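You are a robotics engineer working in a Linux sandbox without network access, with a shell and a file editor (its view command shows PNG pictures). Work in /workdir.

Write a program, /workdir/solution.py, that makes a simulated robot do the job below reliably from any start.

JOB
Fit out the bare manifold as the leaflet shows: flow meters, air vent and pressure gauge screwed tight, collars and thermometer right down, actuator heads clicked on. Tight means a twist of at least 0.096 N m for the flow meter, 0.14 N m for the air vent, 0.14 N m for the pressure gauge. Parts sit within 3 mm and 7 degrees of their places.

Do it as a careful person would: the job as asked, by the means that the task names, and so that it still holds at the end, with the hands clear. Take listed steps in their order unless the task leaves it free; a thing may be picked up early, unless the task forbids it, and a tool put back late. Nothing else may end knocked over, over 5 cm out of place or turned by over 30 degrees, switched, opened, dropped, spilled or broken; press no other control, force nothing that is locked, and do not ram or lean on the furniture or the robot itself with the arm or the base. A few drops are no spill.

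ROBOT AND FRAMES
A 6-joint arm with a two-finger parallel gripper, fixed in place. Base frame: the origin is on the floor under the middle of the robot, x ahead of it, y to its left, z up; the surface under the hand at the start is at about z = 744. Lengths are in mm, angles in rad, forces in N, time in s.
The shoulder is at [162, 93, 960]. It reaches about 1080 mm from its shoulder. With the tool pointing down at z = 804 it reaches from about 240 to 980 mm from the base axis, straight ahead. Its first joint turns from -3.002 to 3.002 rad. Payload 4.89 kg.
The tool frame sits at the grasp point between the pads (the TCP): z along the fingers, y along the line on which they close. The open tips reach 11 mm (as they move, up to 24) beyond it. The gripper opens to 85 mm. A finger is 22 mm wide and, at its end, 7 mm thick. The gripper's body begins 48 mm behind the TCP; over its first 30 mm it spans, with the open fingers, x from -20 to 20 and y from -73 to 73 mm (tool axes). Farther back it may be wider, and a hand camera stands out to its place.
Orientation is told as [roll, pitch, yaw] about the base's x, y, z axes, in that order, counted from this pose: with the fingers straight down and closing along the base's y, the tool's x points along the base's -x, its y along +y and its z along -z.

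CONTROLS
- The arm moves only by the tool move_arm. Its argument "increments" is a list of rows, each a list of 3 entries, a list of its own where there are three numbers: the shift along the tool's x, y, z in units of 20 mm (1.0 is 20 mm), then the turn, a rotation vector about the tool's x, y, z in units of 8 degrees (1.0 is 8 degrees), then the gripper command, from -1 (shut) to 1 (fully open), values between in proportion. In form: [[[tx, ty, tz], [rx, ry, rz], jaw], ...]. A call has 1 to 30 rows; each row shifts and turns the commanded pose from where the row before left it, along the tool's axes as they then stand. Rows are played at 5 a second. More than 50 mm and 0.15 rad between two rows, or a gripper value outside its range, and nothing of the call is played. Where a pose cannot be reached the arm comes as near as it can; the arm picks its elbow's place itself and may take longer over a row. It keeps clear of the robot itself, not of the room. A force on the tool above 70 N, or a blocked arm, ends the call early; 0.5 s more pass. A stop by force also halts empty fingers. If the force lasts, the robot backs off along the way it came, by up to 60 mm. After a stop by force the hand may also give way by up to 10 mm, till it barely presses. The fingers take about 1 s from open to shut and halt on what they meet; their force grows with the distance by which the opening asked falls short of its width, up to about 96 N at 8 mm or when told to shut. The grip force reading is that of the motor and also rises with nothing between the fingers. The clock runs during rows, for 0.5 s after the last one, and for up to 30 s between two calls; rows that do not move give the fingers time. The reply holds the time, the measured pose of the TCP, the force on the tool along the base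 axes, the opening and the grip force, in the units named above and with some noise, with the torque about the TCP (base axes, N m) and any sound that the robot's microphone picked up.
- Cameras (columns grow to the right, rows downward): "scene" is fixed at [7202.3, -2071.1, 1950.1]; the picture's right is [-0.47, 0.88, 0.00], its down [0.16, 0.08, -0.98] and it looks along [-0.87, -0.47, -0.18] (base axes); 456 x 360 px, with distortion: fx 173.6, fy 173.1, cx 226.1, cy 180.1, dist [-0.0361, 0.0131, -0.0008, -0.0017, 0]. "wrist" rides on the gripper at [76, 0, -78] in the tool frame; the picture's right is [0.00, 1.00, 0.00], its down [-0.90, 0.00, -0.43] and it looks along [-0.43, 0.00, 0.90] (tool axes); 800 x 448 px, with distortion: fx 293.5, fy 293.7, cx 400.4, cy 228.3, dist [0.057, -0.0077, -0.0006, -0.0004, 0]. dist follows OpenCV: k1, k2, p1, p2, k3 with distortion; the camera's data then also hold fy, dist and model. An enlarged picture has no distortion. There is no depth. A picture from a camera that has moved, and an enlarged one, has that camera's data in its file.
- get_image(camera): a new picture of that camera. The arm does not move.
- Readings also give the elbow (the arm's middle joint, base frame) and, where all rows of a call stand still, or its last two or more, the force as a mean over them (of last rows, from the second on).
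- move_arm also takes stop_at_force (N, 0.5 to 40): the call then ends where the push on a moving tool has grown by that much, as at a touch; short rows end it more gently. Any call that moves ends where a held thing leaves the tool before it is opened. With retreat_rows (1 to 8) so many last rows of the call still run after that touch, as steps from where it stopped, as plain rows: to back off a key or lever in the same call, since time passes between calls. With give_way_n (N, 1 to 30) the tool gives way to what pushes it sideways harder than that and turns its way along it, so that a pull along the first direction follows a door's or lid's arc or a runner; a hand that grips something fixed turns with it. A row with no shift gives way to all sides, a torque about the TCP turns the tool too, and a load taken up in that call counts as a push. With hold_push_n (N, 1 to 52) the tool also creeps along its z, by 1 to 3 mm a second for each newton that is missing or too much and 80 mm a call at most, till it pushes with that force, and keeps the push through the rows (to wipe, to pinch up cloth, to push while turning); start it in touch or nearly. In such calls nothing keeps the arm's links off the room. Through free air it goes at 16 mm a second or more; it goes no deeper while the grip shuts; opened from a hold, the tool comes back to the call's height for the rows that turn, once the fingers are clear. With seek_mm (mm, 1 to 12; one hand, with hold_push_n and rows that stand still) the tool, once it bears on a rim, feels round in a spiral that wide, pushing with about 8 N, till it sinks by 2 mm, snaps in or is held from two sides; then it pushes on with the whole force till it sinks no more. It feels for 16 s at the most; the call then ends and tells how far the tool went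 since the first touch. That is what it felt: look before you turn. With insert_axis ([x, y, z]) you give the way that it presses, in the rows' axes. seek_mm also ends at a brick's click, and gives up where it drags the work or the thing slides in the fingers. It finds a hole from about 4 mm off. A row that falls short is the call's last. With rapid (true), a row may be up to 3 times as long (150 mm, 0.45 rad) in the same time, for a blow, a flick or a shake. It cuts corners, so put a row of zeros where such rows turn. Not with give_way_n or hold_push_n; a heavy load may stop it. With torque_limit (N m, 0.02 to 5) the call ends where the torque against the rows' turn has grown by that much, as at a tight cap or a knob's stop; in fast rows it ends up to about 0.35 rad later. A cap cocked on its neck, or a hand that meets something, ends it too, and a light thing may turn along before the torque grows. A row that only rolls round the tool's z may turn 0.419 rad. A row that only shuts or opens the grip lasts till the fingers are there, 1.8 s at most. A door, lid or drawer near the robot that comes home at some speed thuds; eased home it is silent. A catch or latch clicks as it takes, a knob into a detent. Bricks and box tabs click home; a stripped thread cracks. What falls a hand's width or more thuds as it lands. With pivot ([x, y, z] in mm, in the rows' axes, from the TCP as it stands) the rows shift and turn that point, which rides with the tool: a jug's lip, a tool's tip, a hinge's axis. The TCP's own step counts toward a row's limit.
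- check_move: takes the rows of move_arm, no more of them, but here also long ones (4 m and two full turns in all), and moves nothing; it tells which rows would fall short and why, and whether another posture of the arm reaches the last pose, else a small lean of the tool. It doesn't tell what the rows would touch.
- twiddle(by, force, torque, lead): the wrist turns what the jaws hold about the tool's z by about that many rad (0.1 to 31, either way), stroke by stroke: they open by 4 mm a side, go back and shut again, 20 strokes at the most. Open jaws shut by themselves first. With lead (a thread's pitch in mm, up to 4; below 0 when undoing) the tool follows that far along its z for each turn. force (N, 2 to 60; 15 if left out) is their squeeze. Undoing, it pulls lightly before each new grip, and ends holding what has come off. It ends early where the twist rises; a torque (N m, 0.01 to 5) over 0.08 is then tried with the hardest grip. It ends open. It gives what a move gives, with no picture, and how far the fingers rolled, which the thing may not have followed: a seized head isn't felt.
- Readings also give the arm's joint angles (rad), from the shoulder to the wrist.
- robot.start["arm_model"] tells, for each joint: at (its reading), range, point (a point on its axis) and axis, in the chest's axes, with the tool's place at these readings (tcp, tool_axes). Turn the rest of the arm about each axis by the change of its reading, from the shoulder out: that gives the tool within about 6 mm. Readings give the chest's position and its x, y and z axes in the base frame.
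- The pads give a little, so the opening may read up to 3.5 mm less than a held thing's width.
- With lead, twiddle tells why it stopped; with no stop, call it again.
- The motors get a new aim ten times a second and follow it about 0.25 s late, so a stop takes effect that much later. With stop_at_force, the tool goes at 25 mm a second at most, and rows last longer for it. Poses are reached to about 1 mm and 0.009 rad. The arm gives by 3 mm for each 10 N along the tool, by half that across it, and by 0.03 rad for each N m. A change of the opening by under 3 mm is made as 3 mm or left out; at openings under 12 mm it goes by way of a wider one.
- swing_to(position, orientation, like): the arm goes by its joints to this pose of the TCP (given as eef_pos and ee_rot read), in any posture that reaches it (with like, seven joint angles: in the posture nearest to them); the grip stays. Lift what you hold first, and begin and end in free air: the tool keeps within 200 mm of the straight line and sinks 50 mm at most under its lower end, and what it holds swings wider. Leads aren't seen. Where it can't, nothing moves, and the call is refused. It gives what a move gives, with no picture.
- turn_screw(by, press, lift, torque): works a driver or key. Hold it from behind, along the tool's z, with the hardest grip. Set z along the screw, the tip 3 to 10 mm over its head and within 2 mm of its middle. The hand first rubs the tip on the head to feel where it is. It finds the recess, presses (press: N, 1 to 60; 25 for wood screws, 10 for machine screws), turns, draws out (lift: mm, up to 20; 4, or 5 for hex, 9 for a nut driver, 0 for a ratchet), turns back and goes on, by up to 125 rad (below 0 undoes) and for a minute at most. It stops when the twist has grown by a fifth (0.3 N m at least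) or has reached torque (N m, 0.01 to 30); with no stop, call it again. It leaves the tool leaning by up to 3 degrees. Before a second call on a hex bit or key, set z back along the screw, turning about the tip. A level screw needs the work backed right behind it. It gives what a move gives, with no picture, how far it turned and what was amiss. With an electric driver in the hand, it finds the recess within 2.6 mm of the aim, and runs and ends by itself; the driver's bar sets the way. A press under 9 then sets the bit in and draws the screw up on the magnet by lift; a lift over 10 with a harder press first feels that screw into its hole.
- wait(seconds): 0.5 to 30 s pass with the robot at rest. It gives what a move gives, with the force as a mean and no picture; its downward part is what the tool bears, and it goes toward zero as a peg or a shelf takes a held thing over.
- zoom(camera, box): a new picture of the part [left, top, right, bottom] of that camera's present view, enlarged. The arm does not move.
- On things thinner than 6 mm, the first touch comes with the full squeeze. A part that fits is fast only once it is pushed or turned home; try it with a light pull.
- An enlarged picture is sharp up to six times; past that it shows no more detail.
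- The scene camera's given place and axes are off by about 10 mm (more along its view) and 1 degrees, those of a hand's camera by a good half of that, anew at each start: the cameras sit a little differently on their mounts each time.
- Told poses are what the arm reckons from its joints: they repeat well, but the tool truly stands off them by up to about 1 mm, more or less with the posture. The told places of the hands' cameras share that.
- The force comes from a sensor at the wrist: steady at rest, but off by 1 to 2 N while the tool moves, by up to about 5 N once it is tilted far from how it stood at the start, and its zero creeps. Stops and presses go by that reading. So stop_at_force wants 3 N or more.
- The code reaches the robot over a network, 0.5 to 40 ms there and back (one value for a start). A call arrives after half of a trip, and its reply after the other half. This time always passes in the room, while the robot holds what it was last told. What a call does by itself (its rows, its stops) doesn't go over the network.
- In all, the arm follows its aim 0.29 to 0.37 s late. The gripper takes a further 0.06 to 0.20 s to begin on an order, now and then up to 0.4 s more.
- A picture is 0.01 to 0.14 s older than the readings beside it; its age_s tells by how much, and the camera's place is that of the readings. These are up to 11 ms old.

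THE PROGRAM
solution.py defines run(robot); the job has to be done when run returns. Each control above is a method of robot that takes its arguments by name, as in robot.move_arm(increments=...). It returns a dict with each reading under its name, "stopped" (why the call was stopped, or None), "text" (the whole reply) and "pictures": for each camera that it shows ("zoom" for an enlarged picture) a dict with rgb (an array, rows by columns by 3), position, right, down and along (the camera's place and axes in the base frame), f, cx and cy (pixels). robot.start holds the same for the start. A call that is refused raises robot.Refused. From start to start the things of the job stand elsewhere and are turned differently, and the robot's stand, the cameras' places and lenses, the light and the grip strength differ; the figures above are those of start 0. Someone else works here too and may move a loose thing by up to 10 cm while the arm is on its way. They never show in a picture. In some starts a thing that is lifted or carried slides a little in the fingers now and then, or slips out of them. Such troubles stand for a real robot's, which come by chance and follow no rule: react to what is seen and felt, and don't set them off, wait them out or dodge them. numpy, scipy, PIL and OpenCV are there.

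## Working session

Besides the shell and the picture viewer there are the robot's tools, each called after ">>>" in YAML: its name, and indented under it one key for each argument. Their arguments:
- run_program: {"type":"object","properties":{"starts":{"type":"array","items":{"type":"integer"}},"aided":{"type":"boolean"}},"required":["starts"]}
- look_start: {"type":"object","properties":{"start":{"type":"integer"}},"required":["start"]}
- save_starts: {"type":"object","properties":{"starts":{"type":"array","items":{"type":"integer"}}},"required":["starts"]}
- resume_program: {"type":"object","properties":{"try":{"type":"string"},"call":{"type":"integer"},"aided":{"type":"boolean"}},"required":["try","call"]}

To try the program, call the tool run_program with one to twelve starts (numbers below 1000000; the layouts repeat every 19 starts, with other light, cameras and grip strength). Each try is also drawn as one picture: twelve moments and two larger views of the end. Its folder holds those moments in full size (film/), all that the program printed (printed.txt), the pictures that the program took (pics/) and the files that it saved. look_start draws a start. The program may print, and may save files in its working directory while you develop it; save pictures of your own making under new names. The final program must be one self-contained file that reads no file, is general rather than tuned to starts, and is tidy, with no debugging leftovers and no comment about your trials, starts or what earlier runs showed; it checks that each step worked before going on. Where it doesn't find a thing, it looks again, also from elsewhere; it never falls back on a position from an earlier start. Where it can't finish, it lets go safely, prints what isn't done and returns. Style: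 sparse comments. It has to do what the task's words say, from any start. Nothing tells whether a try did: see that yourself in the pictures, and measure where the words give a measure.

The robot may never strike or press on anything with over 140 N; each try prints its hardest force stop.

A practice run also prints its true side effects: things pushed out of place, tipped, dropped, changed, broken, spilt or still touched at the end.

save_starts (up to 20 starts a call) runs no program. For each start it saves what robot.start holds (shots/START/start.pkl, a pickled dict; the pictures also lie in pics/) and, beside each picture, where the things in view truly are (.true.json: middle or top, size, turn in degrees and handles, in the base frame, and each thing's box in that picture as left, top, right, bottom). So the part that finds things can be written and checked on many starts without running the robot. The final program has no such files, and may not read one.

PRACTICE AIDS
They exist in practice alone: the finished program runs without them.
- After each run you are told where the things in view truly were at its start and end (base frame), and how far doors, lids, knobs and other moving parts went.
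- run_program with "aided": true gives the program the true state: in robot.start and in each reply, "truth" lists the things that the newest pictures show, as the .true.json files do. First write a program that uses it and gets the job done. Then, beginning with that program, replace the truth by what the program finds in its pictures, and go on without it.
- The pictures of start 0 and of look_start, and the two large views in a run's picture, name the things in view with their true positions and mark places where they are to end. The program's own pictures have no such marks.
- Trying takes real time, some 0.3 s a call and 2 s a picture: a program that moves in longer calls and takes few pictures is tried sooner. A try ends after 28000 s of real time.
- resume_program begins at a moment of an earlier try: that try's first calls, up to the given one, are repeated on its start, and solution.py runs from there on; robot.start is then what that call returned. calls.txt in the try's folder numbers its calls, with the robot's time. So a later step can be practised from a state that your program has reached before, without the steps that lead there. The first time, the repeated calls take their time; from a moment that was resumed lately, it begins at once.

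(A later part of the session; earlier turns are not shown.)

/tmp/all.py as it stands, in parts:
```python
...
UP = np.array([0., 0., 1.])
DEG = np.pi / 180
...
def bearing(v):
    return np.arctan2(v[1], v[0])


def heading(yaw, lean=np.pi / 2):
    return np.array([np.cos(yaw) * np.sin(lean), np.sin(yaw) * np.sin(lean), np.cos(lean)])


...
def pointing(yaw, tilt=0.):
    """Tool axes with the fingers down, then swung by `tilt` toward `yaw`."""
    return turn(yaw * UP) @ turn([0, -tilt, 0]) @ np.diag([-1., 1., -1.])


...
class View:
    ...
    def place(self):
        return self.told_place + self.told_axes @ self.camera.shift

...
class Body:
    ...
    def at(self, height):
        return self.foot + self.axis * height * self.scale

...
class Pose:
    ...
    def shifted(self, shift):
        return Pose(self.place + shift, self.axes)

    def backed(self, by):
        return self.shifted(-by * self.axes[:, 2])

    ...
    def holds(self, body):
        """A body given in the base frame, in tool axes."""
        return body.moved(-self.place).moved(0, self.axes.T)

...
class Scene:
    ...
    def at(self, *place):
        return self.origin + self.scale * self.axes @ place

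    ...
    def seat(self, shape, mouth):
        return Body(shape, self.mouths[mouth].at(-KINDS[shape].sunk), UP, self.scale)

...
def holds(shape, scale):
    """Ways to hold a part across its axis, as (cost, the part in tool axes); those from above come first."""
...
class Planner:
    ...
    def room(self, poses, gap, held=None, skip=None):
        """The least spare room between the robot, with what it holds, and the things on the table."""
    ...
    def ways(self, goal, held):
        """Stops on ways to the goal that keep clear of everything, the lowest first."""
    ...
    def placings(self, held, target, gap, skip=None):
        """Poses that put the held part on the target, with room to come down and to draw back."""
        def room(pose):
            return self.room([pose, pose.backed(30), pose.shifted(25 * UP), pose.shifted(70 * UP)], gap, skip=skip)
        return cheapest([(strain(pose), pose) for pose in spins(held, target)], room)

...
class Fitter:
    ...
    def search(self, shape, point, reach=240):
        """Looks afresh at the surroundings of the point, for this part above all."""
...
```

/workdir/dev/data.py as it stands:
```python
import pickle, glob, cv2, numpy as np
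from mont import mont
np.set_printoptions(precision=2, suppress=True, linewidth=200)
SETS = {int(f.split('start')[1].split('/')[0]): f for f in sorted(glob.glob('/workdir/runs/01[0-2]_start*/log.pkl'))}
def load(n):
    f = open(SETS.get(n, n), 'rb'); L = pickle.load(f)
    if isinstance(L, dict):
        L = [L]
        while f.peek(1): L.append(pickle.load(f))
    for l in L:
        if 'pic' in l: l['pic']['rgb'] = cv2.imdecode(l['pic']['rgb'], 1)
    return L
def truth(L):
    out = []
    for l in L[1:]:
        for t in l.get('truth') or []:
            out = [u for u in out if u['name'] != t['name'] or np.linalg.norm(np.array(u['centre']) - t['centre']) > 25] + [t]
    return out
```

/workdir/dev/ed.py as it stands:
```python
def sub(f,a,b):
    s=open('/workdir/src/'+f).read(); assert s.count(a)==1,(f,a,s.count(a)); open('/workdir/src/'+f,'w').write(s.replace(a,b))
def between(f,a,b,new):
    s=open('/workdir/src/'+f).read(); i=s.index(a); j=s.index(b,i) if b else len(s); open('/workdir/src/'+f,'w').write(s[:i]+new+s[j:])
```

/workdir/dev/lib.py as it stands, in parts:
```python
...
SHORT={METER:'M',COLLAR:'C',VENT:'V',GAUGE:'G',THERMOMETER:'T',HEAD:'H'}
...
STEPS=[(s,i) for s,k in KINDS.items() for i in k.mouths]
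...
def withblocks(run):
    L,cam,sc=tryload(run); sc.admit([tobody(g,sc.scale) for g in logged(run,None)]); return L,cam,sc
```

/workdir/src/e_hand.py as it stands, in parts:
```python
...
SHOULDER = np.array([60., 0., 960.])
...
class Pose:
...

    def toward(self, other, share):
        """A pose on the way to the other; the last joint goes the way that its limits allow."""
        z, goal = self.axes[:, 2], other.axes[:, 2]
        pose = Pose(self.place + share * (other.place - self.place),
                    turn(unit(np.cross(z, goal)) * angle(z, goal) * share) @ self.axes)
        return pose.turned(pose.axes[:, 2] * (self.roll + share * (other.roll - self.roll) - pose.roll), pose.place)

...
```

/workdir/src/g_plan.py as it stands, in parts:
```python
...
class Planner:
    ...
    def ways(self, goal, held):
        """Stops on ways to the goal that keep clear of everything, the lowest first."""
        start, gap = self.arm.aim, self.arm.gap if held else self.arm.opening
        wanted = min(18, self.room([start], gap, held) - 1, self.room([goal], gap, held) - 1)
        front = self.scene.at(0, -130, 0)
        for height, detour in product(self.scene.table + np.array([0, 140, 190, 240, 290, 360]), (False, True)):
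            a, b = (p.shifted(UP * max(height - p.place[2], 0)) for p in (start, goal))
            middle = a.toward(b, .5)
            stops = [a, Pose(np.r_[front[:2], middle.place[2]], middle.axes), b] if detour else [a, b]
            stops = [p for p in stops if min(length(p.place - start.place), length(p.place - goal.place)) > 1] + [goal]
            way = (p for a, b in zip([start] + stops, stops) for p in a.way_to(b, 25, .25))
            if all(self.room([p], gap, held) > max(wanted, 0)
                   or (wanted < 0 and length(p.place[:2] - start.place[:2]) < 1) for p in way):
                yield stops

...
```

```bash
cd /workdir; ./lg 025_start79 118 230 'pic ' | head -120
```

```text
 119 201.4 < seen_over -0.71
 119 201.4 > fit_part [flow meter 1]
 121 201.4 mv 29 [724.9, -183.6, 951.5] q6 0.44 F [-0.5 0. -0.5] Tz 0.03 gap 32.8 0
 125 208.9 mv 11 [759.4, -171.3, 947.4] q6 -0.76 F [-1.2 0.9 -0.3] Tz 0.01 gap 32.8 0
 127 212.7 < inspect [<meter [724.3 -185.1 793.2] lean 0 az 163 s0.52> [V21 V22]]
 127 212.7 > pick 
 129 212.7 mv 4 [724.6, -184.9, 858.7] q6 -0.48 F [-0.8 0.7 -0.2] Tz 0.02 gap 42.8 0
 132 218.5 mv 15 stop_a=7 [725.0, -185.1, 804.4] q6 -0.48 F [-0.9 0.4 -0.9] Tz 0.02 gap 42.8 0
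 133 222.2 mv 1 [725.0, -185.1, 804.4] q6 -0.48 F [-1.1 0.3 -1.3] Tz 0.03 gap 21.6 55
 134 223.8 mv 6 [724.9, -184.9, 844.2] q6 -0.48 F [0.2 1.5 -2.1] Tz 0.02 gap 21.6 55
 134 225.6 < pick True
 134 225.6 > bring 
 136 225.6 mv 25 [521.6, -233.5, 924.5] q6 -1.46 F [-0.8 1.1 -1.1] Tz 0.02 gap 0.0 38 heard: thud SIR 12: the held thing left the tool
 136 228.5 !! bring SIR 12: the held thing left the tool; the commanded pose is now the measured one
 136 228.5 > recover 
 137 228.5 mv 1 [521.5, -233.8, 924.3] q6 -1.46 F [-0.6 1.6 0.2] Tz 0.02 gap 8.0 0
 139 229.5 mv 8 [520.8, -233.3, 989.7] q6 -1.46 F [-0.2 0.7 -0.4] Tz -0.01 gap 8.0 0
 139 231.7 > search [flow meter [521.6 -233.5 924.5]]
 140 231.7 mv 1 [520.8, -233.3, 989.7] q6 -1.46 F [-0.1 0.9 -0.3] Tz 0.0 gap 85.3 0
 142 233.5 mv 19 [519.8, -182.2, 1011.9] q6 0.93 F [-0.8 1.1 -1. ] Tz 0.01 gap 85.3 0
 146 238.9 mv 11 [614.2, -279.9, 997.2] q6 -0.18 F [-0.3 2.1 -1. ] Tz 0.07 gap 85.3 0
 150 242.7 mv 11 [478.3, -261.4, 1012.2] q6 -1.52 F [0. 0.6 0. ] Tz 0.02 gap 85.3 0
 154 246.6 mv 10 [475.9, -209.7, 1012.4] q6 -0.33 F [0.3 0.9 -0.7] Tz -0.01 gap 85.3 0
 157 250.2 short row 2, 3 (row 2: the arm can't take that pose from this posture; short by 10.0 mm and 0.035 rad; no clear posture reaches the last pose from here; it 
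 158 250.2 short row 2, 3 (row 2: the arm can't take that pose from this posture; short by 7.0 mm and 0.017 rad; no clear posture reaches the last pose from here; it d
 159 250.2 short row 3, 4 (row 3: the arm can't take that pose from this posture; short by 9.0 mm and 0.017 rad; no clear posture reaches the last pose from here; it d
 161 250.2 mv 4 [383.9, -163.2, 1005.2] q6 -0.52 F [0. 0.8 -0.5] Tz -0.02 gap 85.3 0
 163 253.2 <collar [822.1 -97.5 742.6] lean 0 az 102 s0.75>
 163 253.2 <collar [705.4 34.2 742.8] lean 0 az -64 s0.75>
 163 253.2 <gauge [384.2 -508.9 776.2] lean 0 az -77 s0.70>
 163 253.2 <collar [729. -68.4 742.7] lean 0 az 131 s0.70>
 163 253.2 <thermometer [267. -316.4 754.6] lean 0 az 82 s0.68>
 163 253.2 <head [255.9 -494.2 756.2] lean 90 az -147 s0.55>
 163 253.2 <head [347. -626.2 755.7] lean 91 az 86 s0.55>
 163 253.2 <head [205.6 -409.3 756. ] lean 89 az -3 s0.52>
 163 253.2 <meter [676. -133. 793.7] lean 0 az -165 s0.46>
 163 253.2 <vent [441.8 -560.1 792. ] lean 0 az 37 s0.44>
 163 253.2 <meter [645.5 -200.3 764.6] lean 96 az 36 s0.50>
 163 253.2 <collar [822.1 -97.5 742.6] lean 0 az 102 s0.75>
 163 253.2 <collar [705.4 34.2 742.8] lean 0 az -64 s0.75>
 163 253.2 <gauge [384.2 -508.9 776.2] lean 0 az -77 s0.70>
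 163 253.2 <collar [729. -68.4 742.7] lean 0 az 131 s0.70>
 163 253.2 <thermometer [267. -316.4 754.6] lean 0 az 82 s0.68>
 163 253.2 <head [255.9 -494.2 756.2] lean 90 az -147 s0.55>
 163 253.2 <head [347. -626.2 755.7] lean 91 az 86 s0.55>
 163 253.2 <head [205.6 -409.3 756. ] lean 89 az -3 s0.52>
 163 253.2 <meter [676. -133. 793.7] lean 0 az -165 s0.46>
 163 253.2 <vent [441.8 -560.1 792. ] lean 0 az 37 s0.44>
 163 253.2 <meter [645.5 -200.3 764.6] lean 96 az 36 s0.50>
 165 253.2 mv 8 [645.4, -198.8, 922.0] q6 0.42 F [-0.6 1.4 0. ] Tz 0.0 gap 85.3 0
 169 260.7 mv 11 [680.8, -189.1, 917.7] q6 -0.78 F [-0.1 0.5 -0.3] Tz 0.02 gap 85.3 0
 171 264.6 < inspect [<meter [645.4 -200.5 764.2] lean 95 az 36 s0.57> [V29 V30]]
 171 264.6 > pick 
 173 264.6 mv 15 [638.9, -204.7, 834.7] q6 0.28 F [-0.6 1. 0.1] Tz 0.02 gap 82.5 0
 176 277.0 mv 15 stop_a=7 [642.2, -201.8, 780.4] q6 0.29 F [-0.3 0.5 -0.7] Tz 0.03 gap 82.5 0
 177 280.6 mv 1 [646.9, -199.6, 791.8] q6 0.28 F [5.7 6.4 14.2] Tz 0.07 gap 42.8 20 SIR 1: the held thing left the tool
 178 282.2 mv 4 [641.2, -203.1, 814.5] q6 0.29 F [-0.2 0.4 1.1] Tz 0.02 gap 25.6 40
 178 283.6 < pick False
 178 283.6 > lay_down 
 180 283.6 mv 15 [680.7, -26.9, 794.6] q6 -0.34 F [-1.9 1.7 14.9] Tz 0.03 gap 25.6 55
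 181 287.4 mv 2 [681.2, -27.4, 794.3] q6 -0.35 F [-2.3 -0.2 29.1] Tz 0.03 gap 25.6 54
 181 288.4 !! lay_down the arm fell short of its pose
 181 288.4 > recover 
 182 288.4 mv 5 [678.8, -25.5, 805.5] q6 -0.35 F [-0.4 0.3 -1.3] Tz 0.01 gap 25.6 55
 183 290.0 mv 3 [681.9, -28.4, 820.0] q6 -0.35 F [-0.3 0.2 -2.5] Tz 0.0 gap 25.6 55
 183 291.2 > lay_down 
 185 291.2 mv 3 [680.4, -26.3, 793.7] q6 -0.35 F [-1.8 0.6 12.5] Tz 0.04 gap 25.6 54
 186 292.5 mv 2 [680.8, -27.0, 793.5] q6 -0.34 F [-3.1 0.5 27.4] Tz 0.05 gap 25.6 55
 186 293.5 !! lay_down the arm fell short of its pose
 186 293.5 > recover 
 187 293.5 mv 5 [679.6, -26.2, 807.0] q6 -0.34 F [-0.6 1.1 -2.3] Tz 0.0 gap 25.6 54
 188 295.1 mv 3 [681.1, -26.8, 818.0] q6 -0.34 F [-0.1 0.5 -2.7] Tz 0.0 gap 25.6 55
 188 296.3 > lay_down 
 190 296.3 mv 3 [680.0, -26.6, 793.4] q6 -0.35 F [-1.8 3.1 10.6] Tz 0.07 gap 25.6 55
 191 297.7 mv 2 [681.2, -27.0, 793.2] q6 -0.36 F [-3.7 2.4 22.6] Tz 0.01 gap 25.6 55
 191 298.7 !! lay_down the arm fell short of its pose
 191 298.7 > recover 
 192 298.7 mv 5 [679.6, -26.8, 807.8] q6 -0.35 F [-0.4 1.2 -2. ] Tz 0.01 gap 25.6 55
 193 300.3 mv 3 [681.9, -27.1, 818.6] q6 -0.35 F [-0.1 0. -1.9] Tz 0.03 gap 25.6 55
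 193 301.5 > lay_down 
 195 301.5 mv 3 [680.1, -26.3, 792.6] q6 -0.35 F [-0.6 2.4 10.9] Tz 0.05 gap 25.6 55
 196 302.9 mv 2 [680.5, -25.9, 792.6] q6 -0.34 F [-2. 3.5 22.6] Tz 0.06 gap 25.6 55
 196 303.9 !! lay_down the arm fell short of its pose
 196 303.9 > recover 
 197 303.9 mv 5 [679.3, -25.8, 807.4] q6 -0.34 F [-0.4 1.1 -2.5] Tz 0.01 gap 25.6 55
 198 305.5 mv 3 [680.6, -26.7, 817.8] q6 -0.34 F [-0.1 1.5 -2.2] Tz 0.02 gap 25.6 54
 198 306.7 > lay_down 
 200 306.7 mv 2 [680.1, -25.8, 791.8] q6 -0.34 F [-2.4 1.7 8.5] Tz 0.04 gap 25.6 55
 201 307.8 mv 2 [680.3, -26.3, 791.8] q6 -0.36 F [-5.4 4.5 17.3] Tz 0.04 gap 25.6 55
 201 308.9 !! lay_down the arm fell short of its pose
 201 308.9 > recover 
 202 308.9 mv 5 [679.8, -26.2, 809.4] q6 -0.35 F [-1. 0.9 -1.6] Tz -0.01 gap 25.6 55
 203 310.4 mv 2 [679.7, -26.5, 816.7] q6 -0.36 F [-1.1 0.5 -1.9] Tz 0.0 gap 25.6 54
 203 311.4 > lay_down 
 205 311.4 mv 2 [681.2, -25.9, 791.2] q6 -0.34 F [-0.1 1.9 6.8] Tz 0.05 gap 25.6 55
 206 312.6 mv 2 [680.9, -26.1, 791.1] q6 -0.35 F [1. 3.7 13.6] Tz 0.05 gap 25.6 55
 206 313.6 !! lay_down the arm fell short of its pose
 206 313.6 > recover 
 207 313.6 mv 5 [679.1, -26.6, 808.9] q6 -0.35 F [-1.1 0.9 -2.3] Tz 0.0 gap 25.6 55
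 208 315.2 mv 2 [681.1, -26.3, 816.6] q6 -0.35 F [-1.1 0.5 -2.4] Tz -0.01 gap 25.6 54
 208 316.2 > lay_down 
 210 316.2 mv 2 [680.7, -26.3, 790.8] q6 -0.35 F [-1.1 0.7 4.7] Tz 0.05 gap 25.6 55
 211 317.4 mv 2 [680.4, -26.6, 790.8] q6 -0.35 F [-1.3 1.5 13.9] Tz 0.06 gap 25.6 54
 211 318.4 !! lay_down the arm fell short of its pose
 211 318.4 > recover 
 212 318.4 mv 5 [679.7, -26.8, 810.1] q6 -0.35 F [-0.5 0.1 -2.2] Tz 0.02 gap 25.6 55
 213 320.0 mv 2 [680.8, -26.5, 815.9] q6 -0.34 F [-0.6 0.9 -2.1] Tz -0.01 gap 25.6 55
 213 321.0 > lay_down 
 215 321.0 mv 2 [680.1, -26.5, 790.3] q6 -0.36 F [-0.6 1.5 4.9] Tz 0.03 gap 25.6 55
 216 322.2 mv 2 [680.2, -26.5, 790.3] q6 -0.35 F [-3. 2.6 12.1] Tz 0.02 gap 25.6 54
 216 323.3 !! lay_down the arm fell short of its pose
 216 323.3 > recover 
 217 323.3 mv 5 [680.0, -26.4, 809.8] q6 -0.35 F [-0.4 0.7 -1.5] Tz 0.0 gap 25.6 54
 218 324.9 mv 2 [680.0, -26.3, 815.5] q6 -0.35 F [-0.2 1.5 -1.9] Tz 0.0 gap 25.6 55
 218 325.9 > lay_down 
 220 325.9 mv 2 [680.3, -25.9, 790.1] q6 -0.35 F [-0.5 3.9 4.5] Tz 0.04 gap 25.6 56
 221 327.1 mv 2 [680.4, -25.9, 790.1] q6 -0.35 F [0. 4.6 8.8] Tz 0.05 gap 25.6 55
 221 328.1 !! lay_down the arm fell short of its pose
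 221 328.1 > recover 
 222 328.1 mv 5 [679.6, -27.0, 810.7] q6 -0.34 F [-0.8 0.7 -1.8] Tz 0.0 gap 25.6 55
```

```bash
cd /workdir; python dev/slips.py; ./lg 025_start71 680 700; echo; ./lg 025_start72 514 532; ls runs/025_start71 runs/025_start71/film; tail -5 runs/025_start71/calls.txt; sed -n 688,696p runs/025_start71/calls.txt | cut -c1-200
```

```text
Counter({('meter', 'ok'): 161, ('head', 'ok'): 139, ('collar', 'ok'): 133, ('thermometer', 'ok'): 59, ('vent', 'ok'): 51, ('gauge', 'ok'): 50, ('meter', 'td'): 26, ('head', 'td'): 17, ('vent', 'td'): 15, ('collar', 'td'): 14, ('thermometer', 'td'): 14, ('gauge', 'td'): 13, ('head', 'SLIP'): 10, ('collar', 'SLIP'): 2, ('meter', 'SLIP'): 2})
014_start53 293 collar 0 [ 0.  -0.2 20. ] 32.3 30 SLIP row 19 call+3 t+2 dist 20.0
014_start55 333 collar 0 [ 0.   0.  19.9] 31.9 22 SLIP row 6 call+1 t+0 dist 19.9
017_start53 578 head 90 [5.8 1.9 4.7] 42.2 61 SLIP row 11 call+3 t+2 dist 7.7
019_start56 978 head 180 [ 7.2 -6.9  8. ] 38.4 82 SLIP row 28 call+3 t+2 dist 12.8
019_start56 1019 head 90 [-10.6   1.2   8.3] 38.4 89 SLIP row 16 call+3 t+2 dist 13.5
024_start38 204 meter 95 [-20.9   4.4  18.1] 36.1 49 SLIP row 17 call+5 t+9 dist 28.0
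024_start43 991 head 90 [6.1 2.4 5.2] 40.5 55 SLIP row 6 call+1 t+0 dist 8.4
024_start56 974 head 89 [ 8.6 -3.8 10.5] 38.4 88 SLIP row 5 call+1 t+0 dist 14.1
024_start59 1069 head 0 [-0.3 -0.1 16.8] 39.8 20 SLIP row 9 call+3 t+2 dist 16.8
025_start70 512 head 89 [5.8 0.8 5.4] 38.4 33 SLIP row 6 call+1 t+0 dist 8.0
025_start71 689 head 92 [7.4 6.6 9.2] 42.8 38 SLIP row 6 call+1 t+0 dist 13.5
025_start72 520 head 89 [-4.5 -3.7  4.4] 42.2 75 SLIP row 7 call+3 t+2 dist 7.3
025_start78 572 head 0 [-0.5 -0.9 16.1] 39.7 25 SLIP row 6 call+1 t+0 dist 16.1
025_start79 132 meter 0 [ 0.7  0.  11.2] 21.6 55 SLIP row 12 call+3 t+2 dist 11.2
[ 7.3  8.4 13.3 16.3 17.2]
 680 984.7 pic 86
 682 984.7 mv 11 [229.7, -686.5, 920.7] q6 -0.76 F [0. -0.1 0.1] Tz -0.01 gap 85.2 0
 684 988.6 pic 87
 684 988.6 < inspect [<head [202.1 -662.2 767.3] lean 92 az 43 s0.67> [V86 V87]]
 684 988.6 > pick 
 686 988.6 mv 16 [235.8, -630.7, 817.2] q6 -2.15 F [-1.5 -1. 0.4] Tz 0.0 gap 59.2 0
 688 995.3 pic 88
 689 995.3 mv 15 stop_a=7 [209.5, -655.7, 776.4] q6 -2.21 F [-2.4 -1. 0.5] Tz 0.07 gap 59.2 0
 690 999.0 mv 1 [209.5, -655.6, 776.5] q6 -2.21 F [-2.1 -0.6 0.6] Tz 0.07 gap 42.8 38
 691 1001.0 mv 6 [208.8, -656.3, 816.7] q6 -2.21 F [-1.8 -0.1 0.1] Tz 0.06 gap 30.8 1 SIR 6: the held thing left the tool
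 691 1002.7 !! pick SIR 6: the held thing left the tool; the commanded pose is now the measured one
 691 1002.7 > recover 
 692 1002.7 mv 5 [208.9, -656.1, 841.8] q6 -2.21 F [-1.4 -1.1 0.4] Tz -0.02 gap 0.0 31 heard: thud
 692 1004.3 > lay_down 
 694 1004.3 mv 30 [697.8, -133.0, 985.7] q6 -0.04 F [0.2 1.8 0.6] Tz -0.16 gap 0.0 31
 695 1011.2 mv 9 [718.0, -111.2, 808.4] q6 0.04 F [0.2 2.1 1.1] Tz -0.2 gap 0.0 32
 696 1013.6 mv 15 stop_a=4 [717.3, -110.9, 781.5] q6 0.04 F [-0.2 1.7 1.1] Tz -0.14 gap 0.0 31
 697 1017.3 mv 1 [717.3, -110.9, 781.5] q6 0.04 F [-0.4 1.4 1. ] Tz -0.1 gap 12.0 0
 699 1018.3 mv 8 [671.0, -90.9, 823.7] q6 0.05 F [-0.6 1.8 0.8] Tz -0.16 gap 12.0 0

 515 795.4 pic 62
 515 795.4 < inspect [<head [646.7 -661. 753.7] lean 89 az -145 s0.80> [V61 V62]]
 515 795.4 > pick 
 517 795.4 mv 23 [607.7, -688.8, 794.6] q6 1.13 F [-0.8 -4.3 -5.1] Tz 0.31 gap 58.7 0
 519 803.5 pic 63
 520 803.5 mv 15 stop_a=7 [642.4, -664.6, 757.9] q6 1.19 F [-1.2 -4.5 -5.1] Tz 0.29 gap 58.7 0
 521 807.2 mv 1 [642.2, -664.7, 758.1] q6 1.19 F [-1.3 -4.7 -4.8] Tz 0.3 gap 42.2 75
 522 808.8 mv 5 [642.4, -664.6, 797.7] q6 1.19 F [-1.4 -4.6 -7.4] Tz 0.28 gap 42.2 75
 522 810.4 < pick True
 522 810.4 > bring 
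 524 810.4 mv 30 [641.5, -664.6, 972.0] q6 1.18 F [-0.5 -4.2 -6.3] Tz 0.29 gap 0.0 21 heard: thud SIR 7: the held thing left the tool
 524 812.5 !! bring SIR 7: the held thing left the tool; the commanded pose is now the measured one
 524 812.5 > recover 
 525 812.5 mv 1 [641.5, -664.6, 971.9] q6 1.18 F [-1.2 -4.1 -6. ] Tz 0.24 gap 7.9 0 heard: thud
 525 813.6 > search [actuator head [641.5 -664.6 972. ]]
 526 813.6 mv 1 [641.5, -664.6, 971.9] q6 1.18 F [-0.8 -4.4 -6.3] Tz 0.3 gap 85.1 0
 528 815.4 mv 13 [659.2, -615.2, 1009.5] q6 0.98 F [1.1 0. -2.5] Tz -0.02 gap 85.1 0
 530 819.7 pic 64
 532 819.7 mv 10 [618.7, -639.2, 1071.2] q6 -0.16 F [1.5 0. -3.3] Tz 0.0 gap 85.1 0
runs/025_start71:
cal.pkl
calls.txt
film
film.png
log.pkl
log.txt
pics
printed.txt
solution.py

runs/025_start71/film:
00_0s.png
01_35s.png
02_98s.png
03_143s.png
04_212s.png
05_294s.png
06_405s.png
07_561s.png
08_785s.png
09_920s.png
10_1080s.png
11_1251s.png
894 1243.2 s move_arm
895 1244.2 s wait
896 1244.2 s get_image
897 1249.0 s check_move
898 1251.0 s move_arm
688 995.3 s zoom
689 999.0 s move_arm
690 1001.0 s move_arm
691 1002.7 s move_arm
692 1004.3 s move_arm
693 1004.6 s check_move
694 1011.2 s move_arm
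695 1013.6 s move_arm
696 1017.3 s move_arm
```

```bash
cd /workdir; cat src/b_camera.py src/d_fit.py; cat src/zz_drop.py; grep -h "it sank" runs/025_start69/log.txt | cut -c100-400 | head -8
```

```text
# ---------------------------------------------------------------- camera

class Camera:
    """What the pictures tell about the wrist camera: its mounting error and colour cast."""

    def __init__(self):
        self.twist, self.shift = np.eye(3), np.zeros(3)
        self.cast = np.zeros(3, np.float32)

    def balance(self, views):
        """Takes the gripper's own body for neutral grey."""
        hand = views[0].blind > 0
        tones = np.float32([v.tone[hand] for v in views]) / View.TONE_UNIT
        tints = tones - tones.mean(2, keepdims=True)
        change = length(tints.std(0))
        self.cast = np.median(tints.mean(0)[change <= np.median(change)], 0)

    def calibrate(self, views):
        """Finds the mounting under which the views agree; returns the points that they share."""
        first = np.cumsum([0] + [len(v.features[0]) for v in views])
        owner = np.repeat(np.arange(len(views)), np.diff(first))
        sights = np.vstack([v.features[0] for v in views])
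        axes = np.array([v.told_axes for v in views])[owner]
        places = np.array([v.told_place for v in views])[owner]
        pairs = np.vstack([views[i].matches(views[j]) + first[[i, j]]
                           for i, j in combinations(range(len(views)), 2)])
        spread = np.array([.02, .02, .02, 10, 10, 15])
        pixel = 1 / views[0].focal[0]

        def rays(u, k):
            local = sights[k] @ turn(u[:3] * spread[:3]).T
            return places[k] + axes[k] @ (u[3:] * spread[3:]), np.einsum('nij,nj->ni', axes[k], local)

        def skew(u, pairs):
            (o1, d1), (o2, d2) = rays(u, pairs[:, 0]), rays(u, pairs[:, 1])
            n1, n2 = np.cross(o2 - o1, d1), np.cross(o2 - o1, d2)
            return (n1 * d2).sum(1) / (np.hypot(length(n1), length(n2)) + 1e-9) / pixel

        def meet(u):
            o, d = rays(u, used)
            across = np.eye(3) - d[:, :, None] * d[:, None, :]
            lhs = (gather @ across.reshape(-1, 9)).reshape(-1, 3, 3) + 1e-9 * np.eye(3)
            rhs = gather @ np.einsum('nij,nj->ni', across, o)
            points = np.linalg.solve(lhs, rhs[:, :, None])[:, :, 0]
            return points, np.einsum('nij,nj->ni', across, unit(points[track] - o)) / pixel, lhs

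        u = np.zeros(6)
        pairs = pairs[abs(skew(u, pairs)) < 25]
        for scale in (3, .7):
            u = least_squares(lambda u: np.r_[skew(u, pairs), u], u, loss='cauchy', f_scale=scale).x
        pairs = pairs[abs(skew(u, pairs)) < 1.2]
        links = coo_matrix((np.ones(len(pairs)), tuple(pairs.T)), shape=(len(sights),) * 2)
        label = connected_components(links, directed=False)[1]
        used = np.unique(pairs)
        track = np.unique(label[used], return_inverse=True)[1]
        gather = coo_matrix((np.ones(len(used)), (track, np.arange(len(used))))).tocsr()
        u = least_squares(lambda u: np.r_[meet(u)[1].ravel(), .3 * u], u, loss='cauchy', f_scale=.4).x
        self.twist, self.shift = turn(u[:3] * spread[:3]), u[3:] * spread[3:]
        points, miss, firmness = meet(u)
        return points[(gather @ (length(miss) > 1.) == 0) & (np.linalg.eigvalsh(firmness)[:, 0] > .008)]


class View:
    """One picture of the wrist camera; it is blind where the boxes given as `screens` stand."""
    TONE_UNIT = 10000.

    def __init__(self, picture, camera, screens):
        self.rgb = np.ascontiguousarray(picture['rgb'], np.uint8)
        self.camera, self.screens = camera, screens
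        self.told_place = np.array(picture['position'], float)
        self.told_axes = turn(rotvec(np.array([picture['right'], picture['down'], picture['along']]).T))
        self.focal = np.float32([picture['f'], picture.get('fy', picture['f'])])
        self.middle = np.float32([picture['cx'], picture['cy']]) - np.float32(.5)
        self.distortion = np.float32(picture.get('dist', np.zeros(5)))

    @property
    def place(self):
        return self.told_place + self.told_axes @ self.camera.shift

    def project(self, points):
        axes = self.told_axes @ self.camera.twist
        q = np.float32(axes.T) @ (np.float32(points).reshape(-1, 3) - np.float32(self.place)).T
        x, y = np.clip(q[:2] / np.maximum(q[2], 1), -2.2, 2.2)
        if self.distortion.any():
            k1, k2, p1, p2 = self.distortion[:4]
            r2 = np.minimum(x * x + y * y, 3.5)
            gain = 1 + r2 * (k1 + r2 * k2) + 2 * (p1 * y + p2 * x)
            x, y = x * gain + p2 * r2, y * gain + p1 * r2
        pixels = np.stack([x * self.focal[0] + self.middle[0], y * self.focal[1] + self.middle[1]], -1)
        return pixels.reshape(np.shape(points)[:-1] + (2,))

    def tones(self, pixels):
        """White-balanced log colours."""
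        tone = cv2.remap(self.tone, pixels, None, cv2.INTER_LINEAR, borderMode=cv2.BORDER_REPLICATE)
        return np.float32(tone) / np.float32(self.TONE_UNIT) - self.camera.cast

    def shows(self, pixels):
        return cv2.remap(self.blind, pixels, None, cv2.INTER_NEAREST, borderValue=1) == 0

    @cached_property
    def tone(self):
        return np.uint16(np.log(blur(np.float32(self.rgb), .7) + 12) * self.TONE_UNIT)

    @cached_property
    def blind(self):
        mask = np.zeros(self.rgb.shape[:2], np.uint8)
        for outline in self.project(self.screens):
            cv2.fillConvexPoly(mask, cv2.convexHull(np.int32(outline)), 1)
        return cv2.dilate(mask, np.ones((9, 9), np.uint8))

    @cached_property
    def grain(self):
        """Edge direction as a doubled-angle vector that is near 1000 long on any clear edge."""
        tone = blur(np.float32(self.tone) / self.TONE_UNIT, max(.6, self.focal[0] / 700))
        gx, gy = cv2.Sobel(tone, -1, 1, 0, scale=1 / 8), cv2.Sobel(tone, -1, 0, 1, scale=1 / 8)
        xx, xy, yy = (cv2.transform(g, np.ones((1, 3))) for g in (gx * gx, gx * gy, gy * gy))
        power = xx + yy + max(6 * np.percentile((xx + yy)[::4, ::4], 40), 1e-4)
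        return np.int16(1000 * np.dstack([(xx - yy) / power, 2 * xy / power]))

    @cached_property
    def features(self):
        grey = cv2.createCLAHE(2., (8, 4)).apply(cv2.cvtColor(self.rgb, cv2.COLOR_RGB2GRAY))
        clear = 1 - cv2.dilate(self.blind, np.ones((41, 41), np.uint8))
        sift = cv2.SIFT_create(1500, contrastThreshold=.02, enable_precise_upscale=True)
        spots, marks = sift.detectAndCompute(grey, clear)
        flat = (np.array([s.pt for s in spots]) - self.middle) / self.focal
        flat = cv2.undistortPointsIter(flat[:, None], np.eye(3), self.distortion, None, None,
                                       (cv2.TERM_CRITERIA_COUNT, 20, 0))[:, 0]
        return unit(np.c_[flat, np.ones(len(flat))]), np.sqrt(marks / marks.sum(1, keepdims=True))

    def matches(self, other):
        alike = self.features[1] @ other.features[1].T
        own, best = np.arange(len(alike)), alike.argmax(1)
        mutual, top = alike.argmax(0)[best] == own, alike[own, best]
        alike[own, best] = 0
        return np.c_[own, best][mutual & (1 - top < .7 * (1 - alike.max(1)))]


# ---------------------------------------------------------------- matching shapes to pictures

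def agreement(bodies, views, shifts=np.zeros((1, 3))):
    """How well edges, colours and a wood-coloured background bear the bodies out, for each shift."""
    sums, counts = np.zeros((2, 3, len(shifts)))
    for view, body in product(views, bodies):
        slide = view.project(np.r_[[body.middle], body.middle + shifts])
        slide = (slide[1:] - slide[0])[:, None]
        aspect = body.seen_from(view)
        on_edge, on_patch, beside = (view.project(p) + slide for p in (aspect.points, aspect.patches, aspect.beside))
        weights = aspect.weights * view.shows(on_edge), aspect.rarity * view.shows(on_patch), view.shows(beside)

        x, y = unit(view.project(aspect.points + aspect.directions) + slide[0] - on_edge[0]).T
        grain = cv2.remap(view.grain, on_edge, None, cv2.INTER_LINEAR)
        edges = (grain[..., 0] * (y * y - x * x) - grain[..., 1] * 2 * x * y) / 1000

        r, g, b = cv2.split(view.tones(on_patch))
        misfit = np.dstack([r - b, r - g, (r + g + b) / 3]) - aspect.colours[:, :3]
        misfit[..., 2] -= np.average(misfit[..., 2], 1, weights[1] + 1e-9)[:, None]
        colours = 1 / (1 + (length(misfit / aspect.colours[:, 3:]) / 2) ** 4)

        r, g, b = cv2.split(view.tones(beside))
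        background = np.clip((r - b) / .22, .3, 1)

        sums += [(w * value).sum(1) for w, value in zip(weights, (edges, colours, background))]
        counts += [w.sum(1) for w in weights]
    return sums / (counts + 5)


def fit(bodies, views, windows, freedom, axes=np.eye(3)):
    """Moves the bodies as one onto the edges that lie within the shrinking windows.

    `freedom` is how far they may go: shifts along the axes, turns about them, and growth.
    """
    freedom, total = np.array(freedom) + 1e-6, np.zeros(7)
    for window in windows:
        about = np.mean([b.middle for b in bodies], 0)
        rows, misses, trust = [np.zeros((0, 7))], [[]], [[]]
        for view, body in product(views, bodies):
            points, directions, weights = body.seen_from(view)[:3]
            normals = unit(np.cross(directions, points - view.place))
            step = length(body.middle - view.place) / view.focal[0] / 2
            reach = int(window / step) + 3
            line = step * np.arange(-reach, reach + 1)
            comb = points[:, None] + line[:, None] * normals[:, None]
            pixels = [view.project(comb + k * directions[:, None]) for k in (0, -.8, .8)]
            value = np.exp(sum(view.tones(p) for p in pixels) / 3)
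            change = length(value[:, 2:] - value[:, :-2])
            slope = change / value.mean((1, 2))[:, None] * np.exp(-.5 * (line[1:-1] / window) ** 2)
            crest = (change[:, 1:-1] >= change[:, :-2]) & (change[:, 1:-1] > change[:, 2:])
            i, k = np.arange(len(points)), (slope[:, 1:-1] * crest).argmax(1) + 1
            a, b, c = change[i, k - 1], change[i, k], change[i, k + 1]
            misses.append(line[k + 1] + step * np.clip((c - a) / (4 * b - 2 * a - 2 * c + 1e-6), -.5, .5))
            trust.append(weights * crest[i, k - 1] * view.shows(pixels[0])[i, k + 1]
                         * slope[i, k] ** 2 / (slope[i, k] ** 2 + .08 ** 2) / (.15 + step ** 2))
            rows.append(np.c_[normals @ axes, np.cross(points - about, normals) @ axes,
                              ((points - about) * normals).sum(1)])
        rows, misses, trust = np.vstack(rows), np.concatenate(misses), np.concatenate(trust)
        move = np.zeros(7)
        for slack in (1, .5, .3, .25, .25):
            weighted = rows.T * trust / (1 + ((misses - rows @ move) / (slack * window + .1)) ** 2) / 8
            move = np.linalg.solve(weighted @ rows + np.diag(freedom ** -2), weighted @ misses - total / freedom ** 2)
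        total += move
        bodies = [b.moved(axes @ move[:3], turn(axes @ move[3:6]), about, 1 + move[6]) for b in bodies]
    return bodies


def find_manifold(views, middle, reach, tables):
    """The best fitting set of mouths, from pairs of dark holes in light rims, and its score."""
    step, rise = 1.5, MOUTHS[0][3]
    grid = lattice([middle[0], middle[1], rise], reach, step)
    rim = ring(10.3 / step)
    best, table = np.zeros((2,) + grid.shape[:2], np.float32)
    for height in tables:
        holes = 0
        for view in views:
            pixels = view.project(grid + np.float32(height * UP))
            red, green, blue = cv2.split(view.tones(pixels))
            brass = np.clip(cv2.filter2D(green - blue, -1, rim / rim.sum()) / .4, 0, 1) ** 2
            holes = holes + np.clip(cv2.erode(red, rim) - blur(red, 1.5), 0, .6) * brass * view.shows(pixels)
        table[holes > best] = height
        best = np.maximum(best, holes)
    spots = peaks(blur(best, 1), 8, 14)
    found, top = None, 0
    for (a, b), (i, j) in product(permutations(grid[spots] + table[spots][:, None] * UP, 2),
                                  ((0, 2), (0, 3), (1, 3), (0, 1))):
        scale = length(b - a) / (MOUTHS[j][1] - MOUTHS[i][1])
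        if .85 < scale < 1.22 and abs(a[2] - b[2]) < 10:
            axes = turn(bearing(b - a) * UP)
            origin = (a + b) / 2 - scale * axes @ np.add(MOUTHS[i][1:], MOUTHS[j][1:]) / 2
            mouths = [Body(shape, origin + scale * axes @ place, UP, scale) for shape, *place in MOUTHS]
            score = np.prod(agreement(mouths, views)[:2])
            if score > .6 * top:
                mouths = fit(mouths, views, (3, 2), (5, 5, 5, 0, 0, .05, .03))
                score = np.prod(agreement(mouths, views)[:2])
                score *= np.any([v.shows(v.project([[m.foot for m in mouths]])) for v in views], 0).mean()
            if score > top:
                found, top = mouths, score
    return found, top


def best_views(views, point, count):
    shown = {v: v.shows(v.project(lattice(point, 12, 12))).mean() for v in views}
    return sorted((v for v in views if shown[v] > .3), key=lambda v: angle(v.place - point, UP) - 3 * shown[v])[:count]


def standing_out(views, grid, radius, shape):
    """How much a spot of this radius, in the colour of the part's mark, stands out at each grid point."""
    total, count = 0, .15
    for view in views:
        pixels = view.project(grid)
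        weight = view.shows(pixels) * unit(np.float32(view.place) - grid)[..., 2] ** 3
        r, g, b = cv2.split(view.tones(pixels))
        warm = .6 if shape in (VENT, METER) else .3
        odd = np.clip((r - g - .45) / .3 if shape is COLLAR else 1.2 * (1 - (r - b) / warm), 0, 1)
        total, count = total + weight * odd, count + weight
    odd = np.float32(total / count)
    around = cv2.filter2D(odd, -1, ring(1.6 * radius + 2) / ring(1.6 * radius + 2).sum())
    return blur(odd, .45 * radius) ** 2 * np.maximum(blur(odd, .45 * radius) - around, 0) * (1 - around)


def settle(body, views, windows, judges=None):
    """The body fitted to the views and scored by the judges among them."""
    body = fit([body], views, windows, (6, 6, 6, .2, .2, .2, 0))[0]
    if body.shape is COLLAR and body.axis[2] < -.3:
        body = replace(body, foot=body.top, axis=-body.axis)
    if angle(body.axis, UP) < (5 if body.shape is COLLAR else 2.5) * DEG:
        body = replace(body, foot=body.middle - UP * length(body.middle - body.foot), axis=UP)
        body = fit([body], views, windows[-1:], (6, 6, 6, 0, 0, 0, 0))[0]
    return replace(body, score=np.prod(agreement([body], judges or views)))


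def guesses_at(shape, scale, mark, lean, views):
    """The two best ways for a part to lie at this lean with its mark near the point."""
    shifts, tried = lattice([0, 0, 0], 10, 2).reshape(-1, 3), []
    for yaw in np.linspace(0, 2 * np.pi, 1 + int(15 * np.sin(lean)), endpoint=False):
        axis = heading(yaw, lean)
        body = Body(shape, mark - axis * scale * KINDS[shape].mark[0], axis, scale)
        score = np.prod(agreement([body], views, shifts), 0)
        tried.append(replace(body.moved(shifts[score.argmax()]), score=score.max()))
    return sorted(tried, key=lambda b: -b.score)[:2]


def mark_height(shape, lean):
    return KINDS[shape].mark[0] * np.cos(lean) - shape.lowest(lean)


def rest_guesses(body, views, scene):
    ground = scene.ground(body.at(KINDS[body.shape].mark[0])[None])[0]
    return [guess for lean in np.array(KINDS[body.shape].rests) * DEG for guess in
            guesses_at(body.shape, body.scale, ground + UP * body.scale * mark_height(body.shape, lean), lean, views)]


def find_parts(shape, views, scene, middle, reach, fallen):
    """Likely places of this part about `middle`: in its block and, if `fallen`, anywhere else."""
    kind, step, scale = KINDS[shape], 3, scene.scale
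    table = lattice([*middle[:2], scene.table], reach, step)
    rests = [(0, table + UP * kind.stored * scale)] if kind.stored else []
    rests += [(lean * DEG, scene.ground(table)) for lean in kind.rests if fallen]
    guesses = []
    for lean, ground in rests:
        marks = np.float32(ground + UP * scale * mark_height(shape, lean))
        marks = marks[peaks(standing_out(views, marks, kind.mark[1] / step, shape), 4, 80, .003)]
        for mark in marks[distance(marks, scene.fixtures) > 3][:14 if lean else 40]:
            guesses += guesses_at(shape, scale, mark, lean, best_views(views, mark, 3))
    return [settle(b, best_views(views, b.middle, 5), (4, 3, 2, 1.5))
            for b in sorted(guesses, key=lambda b: -b.score)[:30]]


def find_in_hand(body, view, axes):
    """The held body, which can only have slid and turned in the plane of the pads."""
    shifts = lattice([0, 0, 0], 15, 1.5).reshape(-1, 3)[:, [0, 2, 1]] @ axes.T
    guesses = []
    for swing in np.arange(-42, 43, 6) * DEG:
        guess = body.moved(0, turn(swing * axes[:, 1]), body.waist)
        score = np.prod(agreement([guess], [view], shifts)[:2], 0)
        guesses.append(replace(guess.moved(shifts[score.argmax()]), score=score.max()))
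    fits = [fit([guess], [view], (2.5, 1.5, 1, .7), (3, .7, 3, 0, .15, 0, 0), axes)[0]
            for guess in [body] + sorted(guesses, key=lambda b: -b.score)[:4]]
    fits = [replace(b, score=np.prod(agreement([b], [view])[:2])) for b in [body] + fits]
    return max(fits, key=lambda b: b.score * (1 - .04 * min(length(b.foot - body.foot) + length(b.top - body.top), 8)))


_rng = np.random.default_rng(int(time.time() * 1000) % 99991)
_move, _bring, _fit = Arm.move, Fitter.bring, Fitter.fit_part
def move(self, *stops, **k):
    if _S.pop('now', 0):
        way = [self.aim]
        for s in stops: way += way[-1].way_to(s, 30)
        self.play(way[1:2 + int(len(way) * _rng.uniform(0, .9))]); self.grip(self.gap + 15); self.grip(0)
        raise Setback('TD')
    return _move(self, *stops, **k)
def bring(self, *a):
    _S['now'] = _S.pop('drop', 0)
    return _bring(self, *a)
def fit_part(self, shape, index):
    if shape is COLLAR and _S.get(('no', index)): return
    _S['drop'] = _rng.random() < (.45 if len(KINDS[shape].mouths) > 1 else .7)
    try: _fit(self, shape, index)
    except Impasse:
        print('GAVE UP', KINDS[shape].name); _S['no', index] = 1; self.withdraw()
Arm.move, Fitter.bring, Fitter.fit_part = move, bring, fit_part
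 20.0 76 the tool went since the first touch: [-0.7, -0.9, 0.1] stopped in row 4: it sank and bears again, or is held from two sides
ap 20.0 76 the tool went since the first touch: [-0.2, 1.9, 0.3] stopped in row 4: it sank and bears again, or is held from two sides
gap 20.0 75 the tool went since the first touch: [-0.1, 0.2, -0.1] stopped in row 4: it sank and bears again, or is held from two sides
gap 20.0 76 the tool went since the first touch: [-0.1, 0.1, 0.0] stopped in row 4: it sank and bears again, or is held from two sides
gap 20.0 76 the tool went since the first touch: [-0.1, 0.2, -0.1] stopped in row 4: it sank and bears again, or is held from two sides
 33.1 76 the tool went since the first touch: [-0.6, 0.9, -4.4] stopped in row 4: it sank and bears again, or is held from two sides
```

```bash
cd /workdir; cp -r src src_025; cat > solution.py <<'E'
import time, numpy as np
def run(robot):
    s = robot.start
    print(list(s['pictures']), s['clock'], s['eef_pos'], s['ee_rot'])
    p = np.array(s['eef_pos'])
    for k in range(10):
        r = robot.get_image(camera='wrist')
        print(r['clock'], [l for l in r['text'].split('\n') if 'heard' in l], [(t['centre'], t['tilt']) for t in r['truth'] if 'head' in t['name'] and np.linalg.norm((t['centre'] - p)[:2]) < 300])
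        time.sleep(.15)
E
```

```text
(no output)
```

>>> resume_program:
  try: "025_start71"
  call: 691
  aided: true

```text
start 71: the program crashed; ended at 1003 s after 1 calls; force stops 0; side effects: mf head1 on the floor; picture: runs/026_start71/film.png
truly, at the start (base frame, mm): locking collar middle [728.0, -71.0, 754.0], turned -129.0 degrees; locking collar middle [734.0, -144.0, 754.0], turned -109.0 degrees; locking collar middle [828.0, -172.0, 754.0], turned -115.0 degrees; dial thermometer middle [331.0, -501.0, 766.0], turned 132.0 degrees; flow meter middle [621.0, -164.0, 805.0], turned -125.0 degrees; actuator head middle [217.0, -505.0, 768.0], turned 62.0 degrees; flow meter middle [679.0, -204.0, 805.0], turned -125.0 degrees; actuator head middle [226.0, -612.0, 768.0], turned -54.0 degrees; flow meter middle [737.0, -245.0, 805.0], turned -125.0 degrees; actuator head middle [314.0, -724.0, 768.0], turned 174.0 degrees; air vent middle [423.0, -649.0, 804.0], turned -124.0 degrees; pressure gauge middle [359.0, -606.0, 789.0], turned -124.0 degrees; gauge block middle [359.0, -606.0, 762.0], turned -34.0 degrees
truly, at the end (base frame, mm): locking collar middle [556.0, -425.0, 885.0], turned 169.0 degrees; locking collar middle [515.0, -466.0, 885.0], turned -171.0 degrees; locking collar middle [597.0, -384.0, 885.0], turned -166.0 degrees; dial thermometer middle [641.0, -341.0, 875.0], turned -89.0 degrees; flow meter middle [515.0, -466.0, 893.0], turned -40.0 degrees; actuator head middle [442.0, -392.0, 857.0], turned -136.0 degrees; flow meter middle [556.0, -425.0, 893.0], turned -33.0 degrees; actuator head middle [119.0, -743.0, 379.0], turned 126.0 degrees; flow meter middle [597.0, -385.0, 893.0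], turned -30.0 degrees; actuator head middle [482.0, -351.0, 857.0], turned 113.0 degrees; air vent middle [467.0, -513.0, 892.0], turned 3.0 degrees; pressure gauge middle [391.0, -442.0, 845.0], turned -4.0 degrees; gauge block middle [360.0, -606.0, 762.0], turned -34.0 degrees
[] 1002.7 [208.7, -656.0, 816.7] [0.002, 0.731, 0.745]
Traceback (most recent call last):
  File "solution.py", line 8, in run
    print(r['clock'], [l for l in r['text'].split('\n') if 'heard' in l], [(t['centre'], t['tilt']) for t in r['truth'] if 'head' in t['name'] and np.linalg.norm((t['centre'] - p)[:2]) < 300])
          ~^^^^^^^^^
KeyError: 'clock'
```

```bash
cd /workdir/dev; cat > t22.py <<'E'
# dead ends: after placing with any hold, is there a way out to a look-out pose?
from lib import *
import sys
from multiprocessing import Pool
class A: pass
def one(run):
    cv2.setNumThreads(1)
    L,cam,sc=withblocks(run); rng=np.random.default_rng(1); out=[]; n=0
    for k,(shape,idx) in enumerate(STEPS):
        sc.fitted=[sc.seat(*s) for s in STEPS[:k]]; arm=A(); P=Planner(arm,sc); tg=sc.seat(shape,idx)
        H=holds(shape,sc.scale)
        for j in rng.choice(len(H)-64,5,replace=False):
            sc.fitted=[sc.seat(*s) for s in STEPS[:k]]
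            for pose in list(islice(P.placings(H[j][1],tg,tg.width+6),8))[::7]:
                sc.fitted=[sc.seat(*s) for s in STEPS[:k+1]]
                for back in (65,30,0):
                    e=pose.backed(back).shifted((65-back)*UP)
                    if e.in_reach: break
                arm.aim=e; arm.gap=arm.opening=tg.width+7
                spot=sc.at(0,-130,0); goal=Pose(np.r_[spot[:2],sc.table+320],pointing(bearing(spot)))
                spot=sc.at(330,-60,0); goal=Pose(np.r_[spot[:2],sc.table+190],pointing(bearing(spot)))
                n+=1
                if not next(P.ways(goal,None),None): out.append((SHORT[shape],int(j),round(e.tilt/DEG),round(float(P.room([e],arm.gap)),1)))
    return run,n,out
runs=sorted(r.split('/')[-1] for r in glob.glob('/workdir/runs/02[45]_*'))
with Pool(os.cpu_count()) as p:
    for r in p.imap(one,runs): print(*r,flush=True)
E
nproc; time python t22.py
```

```text
2
024_start38 95 [('T', 60, 45, 42.1), ('T', 60, 45, 34.2), ('T', 81, 50, 33.4)]
024_start40 91 [('M', 47, 40, 11.8), ('M', 30, 30, 12.7)]
024_start43 91 [('C', 33, 30, 15.1), ('C', 51, 45, 28.9), ('T', 60, 45, 38.3)]
024_start44 92 []
024_start47 95 [('M', 30, 30, 13.5), ('C', 33, 30, 16.5), ('C', 51, 45, 29.3), ('T', 60, 45, 38.8)]
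024_start54 94 []
024_start56 96 [('T', 60, 45, 38.7), ('T', 81, 50, 43.6)]
024_start59 91 [('M', 47, 40, 11.8), ('M', 30, 30, 12.7)]
025_start57 95 [('T', 60, 45, 42.0), ('T', 60, 45, 33.3), ('T', 81, 50, 33.4)]
025_start69 91 []
025_start70 91 [('M', 30, 30, 18.1), ('C', 33, 30, 16.3)]
025_start71 96 [('T', 47, 40, 35.9)]
025_start72 91 [('M', 47, 40, 12.1)]
025_start73 94 []
025_start74 94 [('C', 33, 30, 17.0), ('T', 60, 45, 38.0), ('T', 47, 40, 46.8)]
025_start75 96 [('M', 47, 40, 15.1), ('T', 60, 45, 38.7), ('T', 81, 50, 43.6)]
025_start76 96 [('T', 60, 45, 42.1), ('T', 60, 45, 32.7)]
025_start77 93 [('T', 60, 45, 41.9), ('T', 81, 50, 35.6)]
025_start78 91 [('M', 47, 40, 11.8), ('M', 30, 30, 12.7)]
025_start79 95 [('T', 60, 45, 41.1)]
real	0m41.923s
user	1m18.993s
sys	0m1.447s
```

```bash
cd /workdir/dev; python - <<'E'
from ed import *
sub('e_hand.py','''    def toward(self, other, share):''','''    def raised_to(self, height):
        """At least this high, and drawn in toward the base if the arm's reach calls for it."""
        pose = self.shifted(UP * max(height - self.place[2], 0))
        nearer = (pose.shifted(by * heading(bearing(SHOULDER - pose.place))) for by in (0, 30, 60, 100))
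        return next((p for p in nearer if p.in_reach), pose)

    def toward(self, other, share):''')
sub('g_plan.py',"a, b = (p.shifted(UP * max(height - p.place[2], 0)) for p in (start, goal))","a, b = start.raised_to(height), goal.raised_to(height)")
E
time python t22.py
```

```text
024_start38 95 []
024_start40 91 []
024_start43 91 []
024_start44 92 []
024_start47 95 []
024_start54 94 []
024_start56 96 []
024_start59 91 []
025_start57 95 []
025_start69 91 []
025_start70 91 []
025_start71 96 []
025_start72 91 []
025_start73 94 []
025_start74 94 []
025_start75 96 []
025_start76 96 []
025_start77 93 []
025_start78 91 []
025_start79 95 []
real	0m41.466s
user	1m19.221s
sys	0m1.199s
```

```bash
cd /workdir/dev; python - <<'E'
import re,glob
from collections import defaultdict
D=defaultdict(list)
for f in sorted(glob.glob('/workdir/runs/0*/log.txt')):
    run=f.split('/')[3]
    if int(run[:3])<17: continue
    Ls=open(f).read().split('\n'); body=None
    for i,l in enumerate(Ls):
        m=re.search(r'inspect \[<(\w+) ',l)
        if m: body=m[1]
        if 'stop_a=7' in l:
            o=float(re.search(r'gap (\S+)',l)[1]); g=re.search(r'mv 1 .*gap (\S+) (\d+)(.*)',Ls[i+1])
            if not g: continue
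            res=next((k.split('pick')[1][:30].split(' cpu')[0] for k in Ls[i+1:i+8] if '< pick' in k or '!! pick' in k),'')
            D[body,res[:14]].append((round(o-float(g[1]),1),run[-2:],int(l.split()[0]),int(g[2]),g[3][:30]))
for k,v in sorted(D.items()):
    v.sort(); print(k,len(v),v[0][0],v[-3:], 'minF',min(x[3] for x in v))
E
```

```text
('collar', '') 1 8.9 [(8.9, '42', 361, 93, '')] minF 93
('collar', ' True') 121 14.7 [(16.8, '45', 344, 34, ''), (16.8, '47', 478, 22, ''), (16.8, '59', 623, 20, '')] minF 20
('collar', ' the part has ') 4 44.7 [(45.6, '38', 500, 39, ''), (45.6, '57', 278, 25, ''), (45.9, '43', 648, 44, '')] minF 25
('gauge', ' True') 54 8.4 [(17.0, '43', 645, 53, ''), (17.0, '56', 678, 89, ''), (17.2, '46', 406, 74, '')] minF 19
('gauge', ' the arm fell ') 1 8.2 [(8.2, '47', 641, 22, '')] minF 22
('gauge', ' the part has ') 1 48.5 [(48.5, '54', 887, 30, '')] minF 30
('head', ' False') 1 25.5 [(25.5, '56', 1179, 88, '')] minF 88
('head', ' True') 137 7.6 [(17.2, '44', 907, 72, ''), (17.2, '48', 539, 63, ''), (17.3, '74', 545, 89, '')] minF 20
('head', ' stopped in ro') 5 15.9 [(16.3, '78', 572, 25, ''), (16.4, '71', 689, 38, ''), (16.8, '70', 512, 33, '')] minF 25
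('meter', ' False') 13 3.6 [(31.6, '38', 114, 42, ''), (39.7, '79', 176, 20, ' stopped in row 1: the held th'), (39.8, '43', 112, 3, ' stopped in row 1: the held th')] minF 3
('meter', ' True') 139 5.6 [(22.4, '74', 189, 94, ''), (22.5, '42', 72, 93, ''), (22.5, '72', 71, 80, '')] minF 20
('thermometer', '') 1 10.4 [(10.4, '47', 1040, 22, '')] minF 22
('thermometer', ' False') 4 7.6 [(9.9, '54', 1061, 41, ''), (35.6, '40', 773, 64, ' stopped in row 1: the held th'), (59.6, '44', 1579, 74, '')] minF 41
('thermometer', ' True') 58 14.8 [(17.7, '43', 916, 55, ''), (17.7, '69', 532, 76, ''), (17.8, '38', 759, 49, '')] minF 19
('vent', ' False') 3 12.4 [(12.4, '44', 670, 70, ''), (14.0, '38', 600, 47, ''), (21.5, '42', 523, 88, '')] minF 47
('vent', ' True') 55 15.9 [(17.3, '74', 360, 94, ''), (17.4, '43', 775, 55, ''), (17.5, '42', 544, 94, '')] minF 20
```

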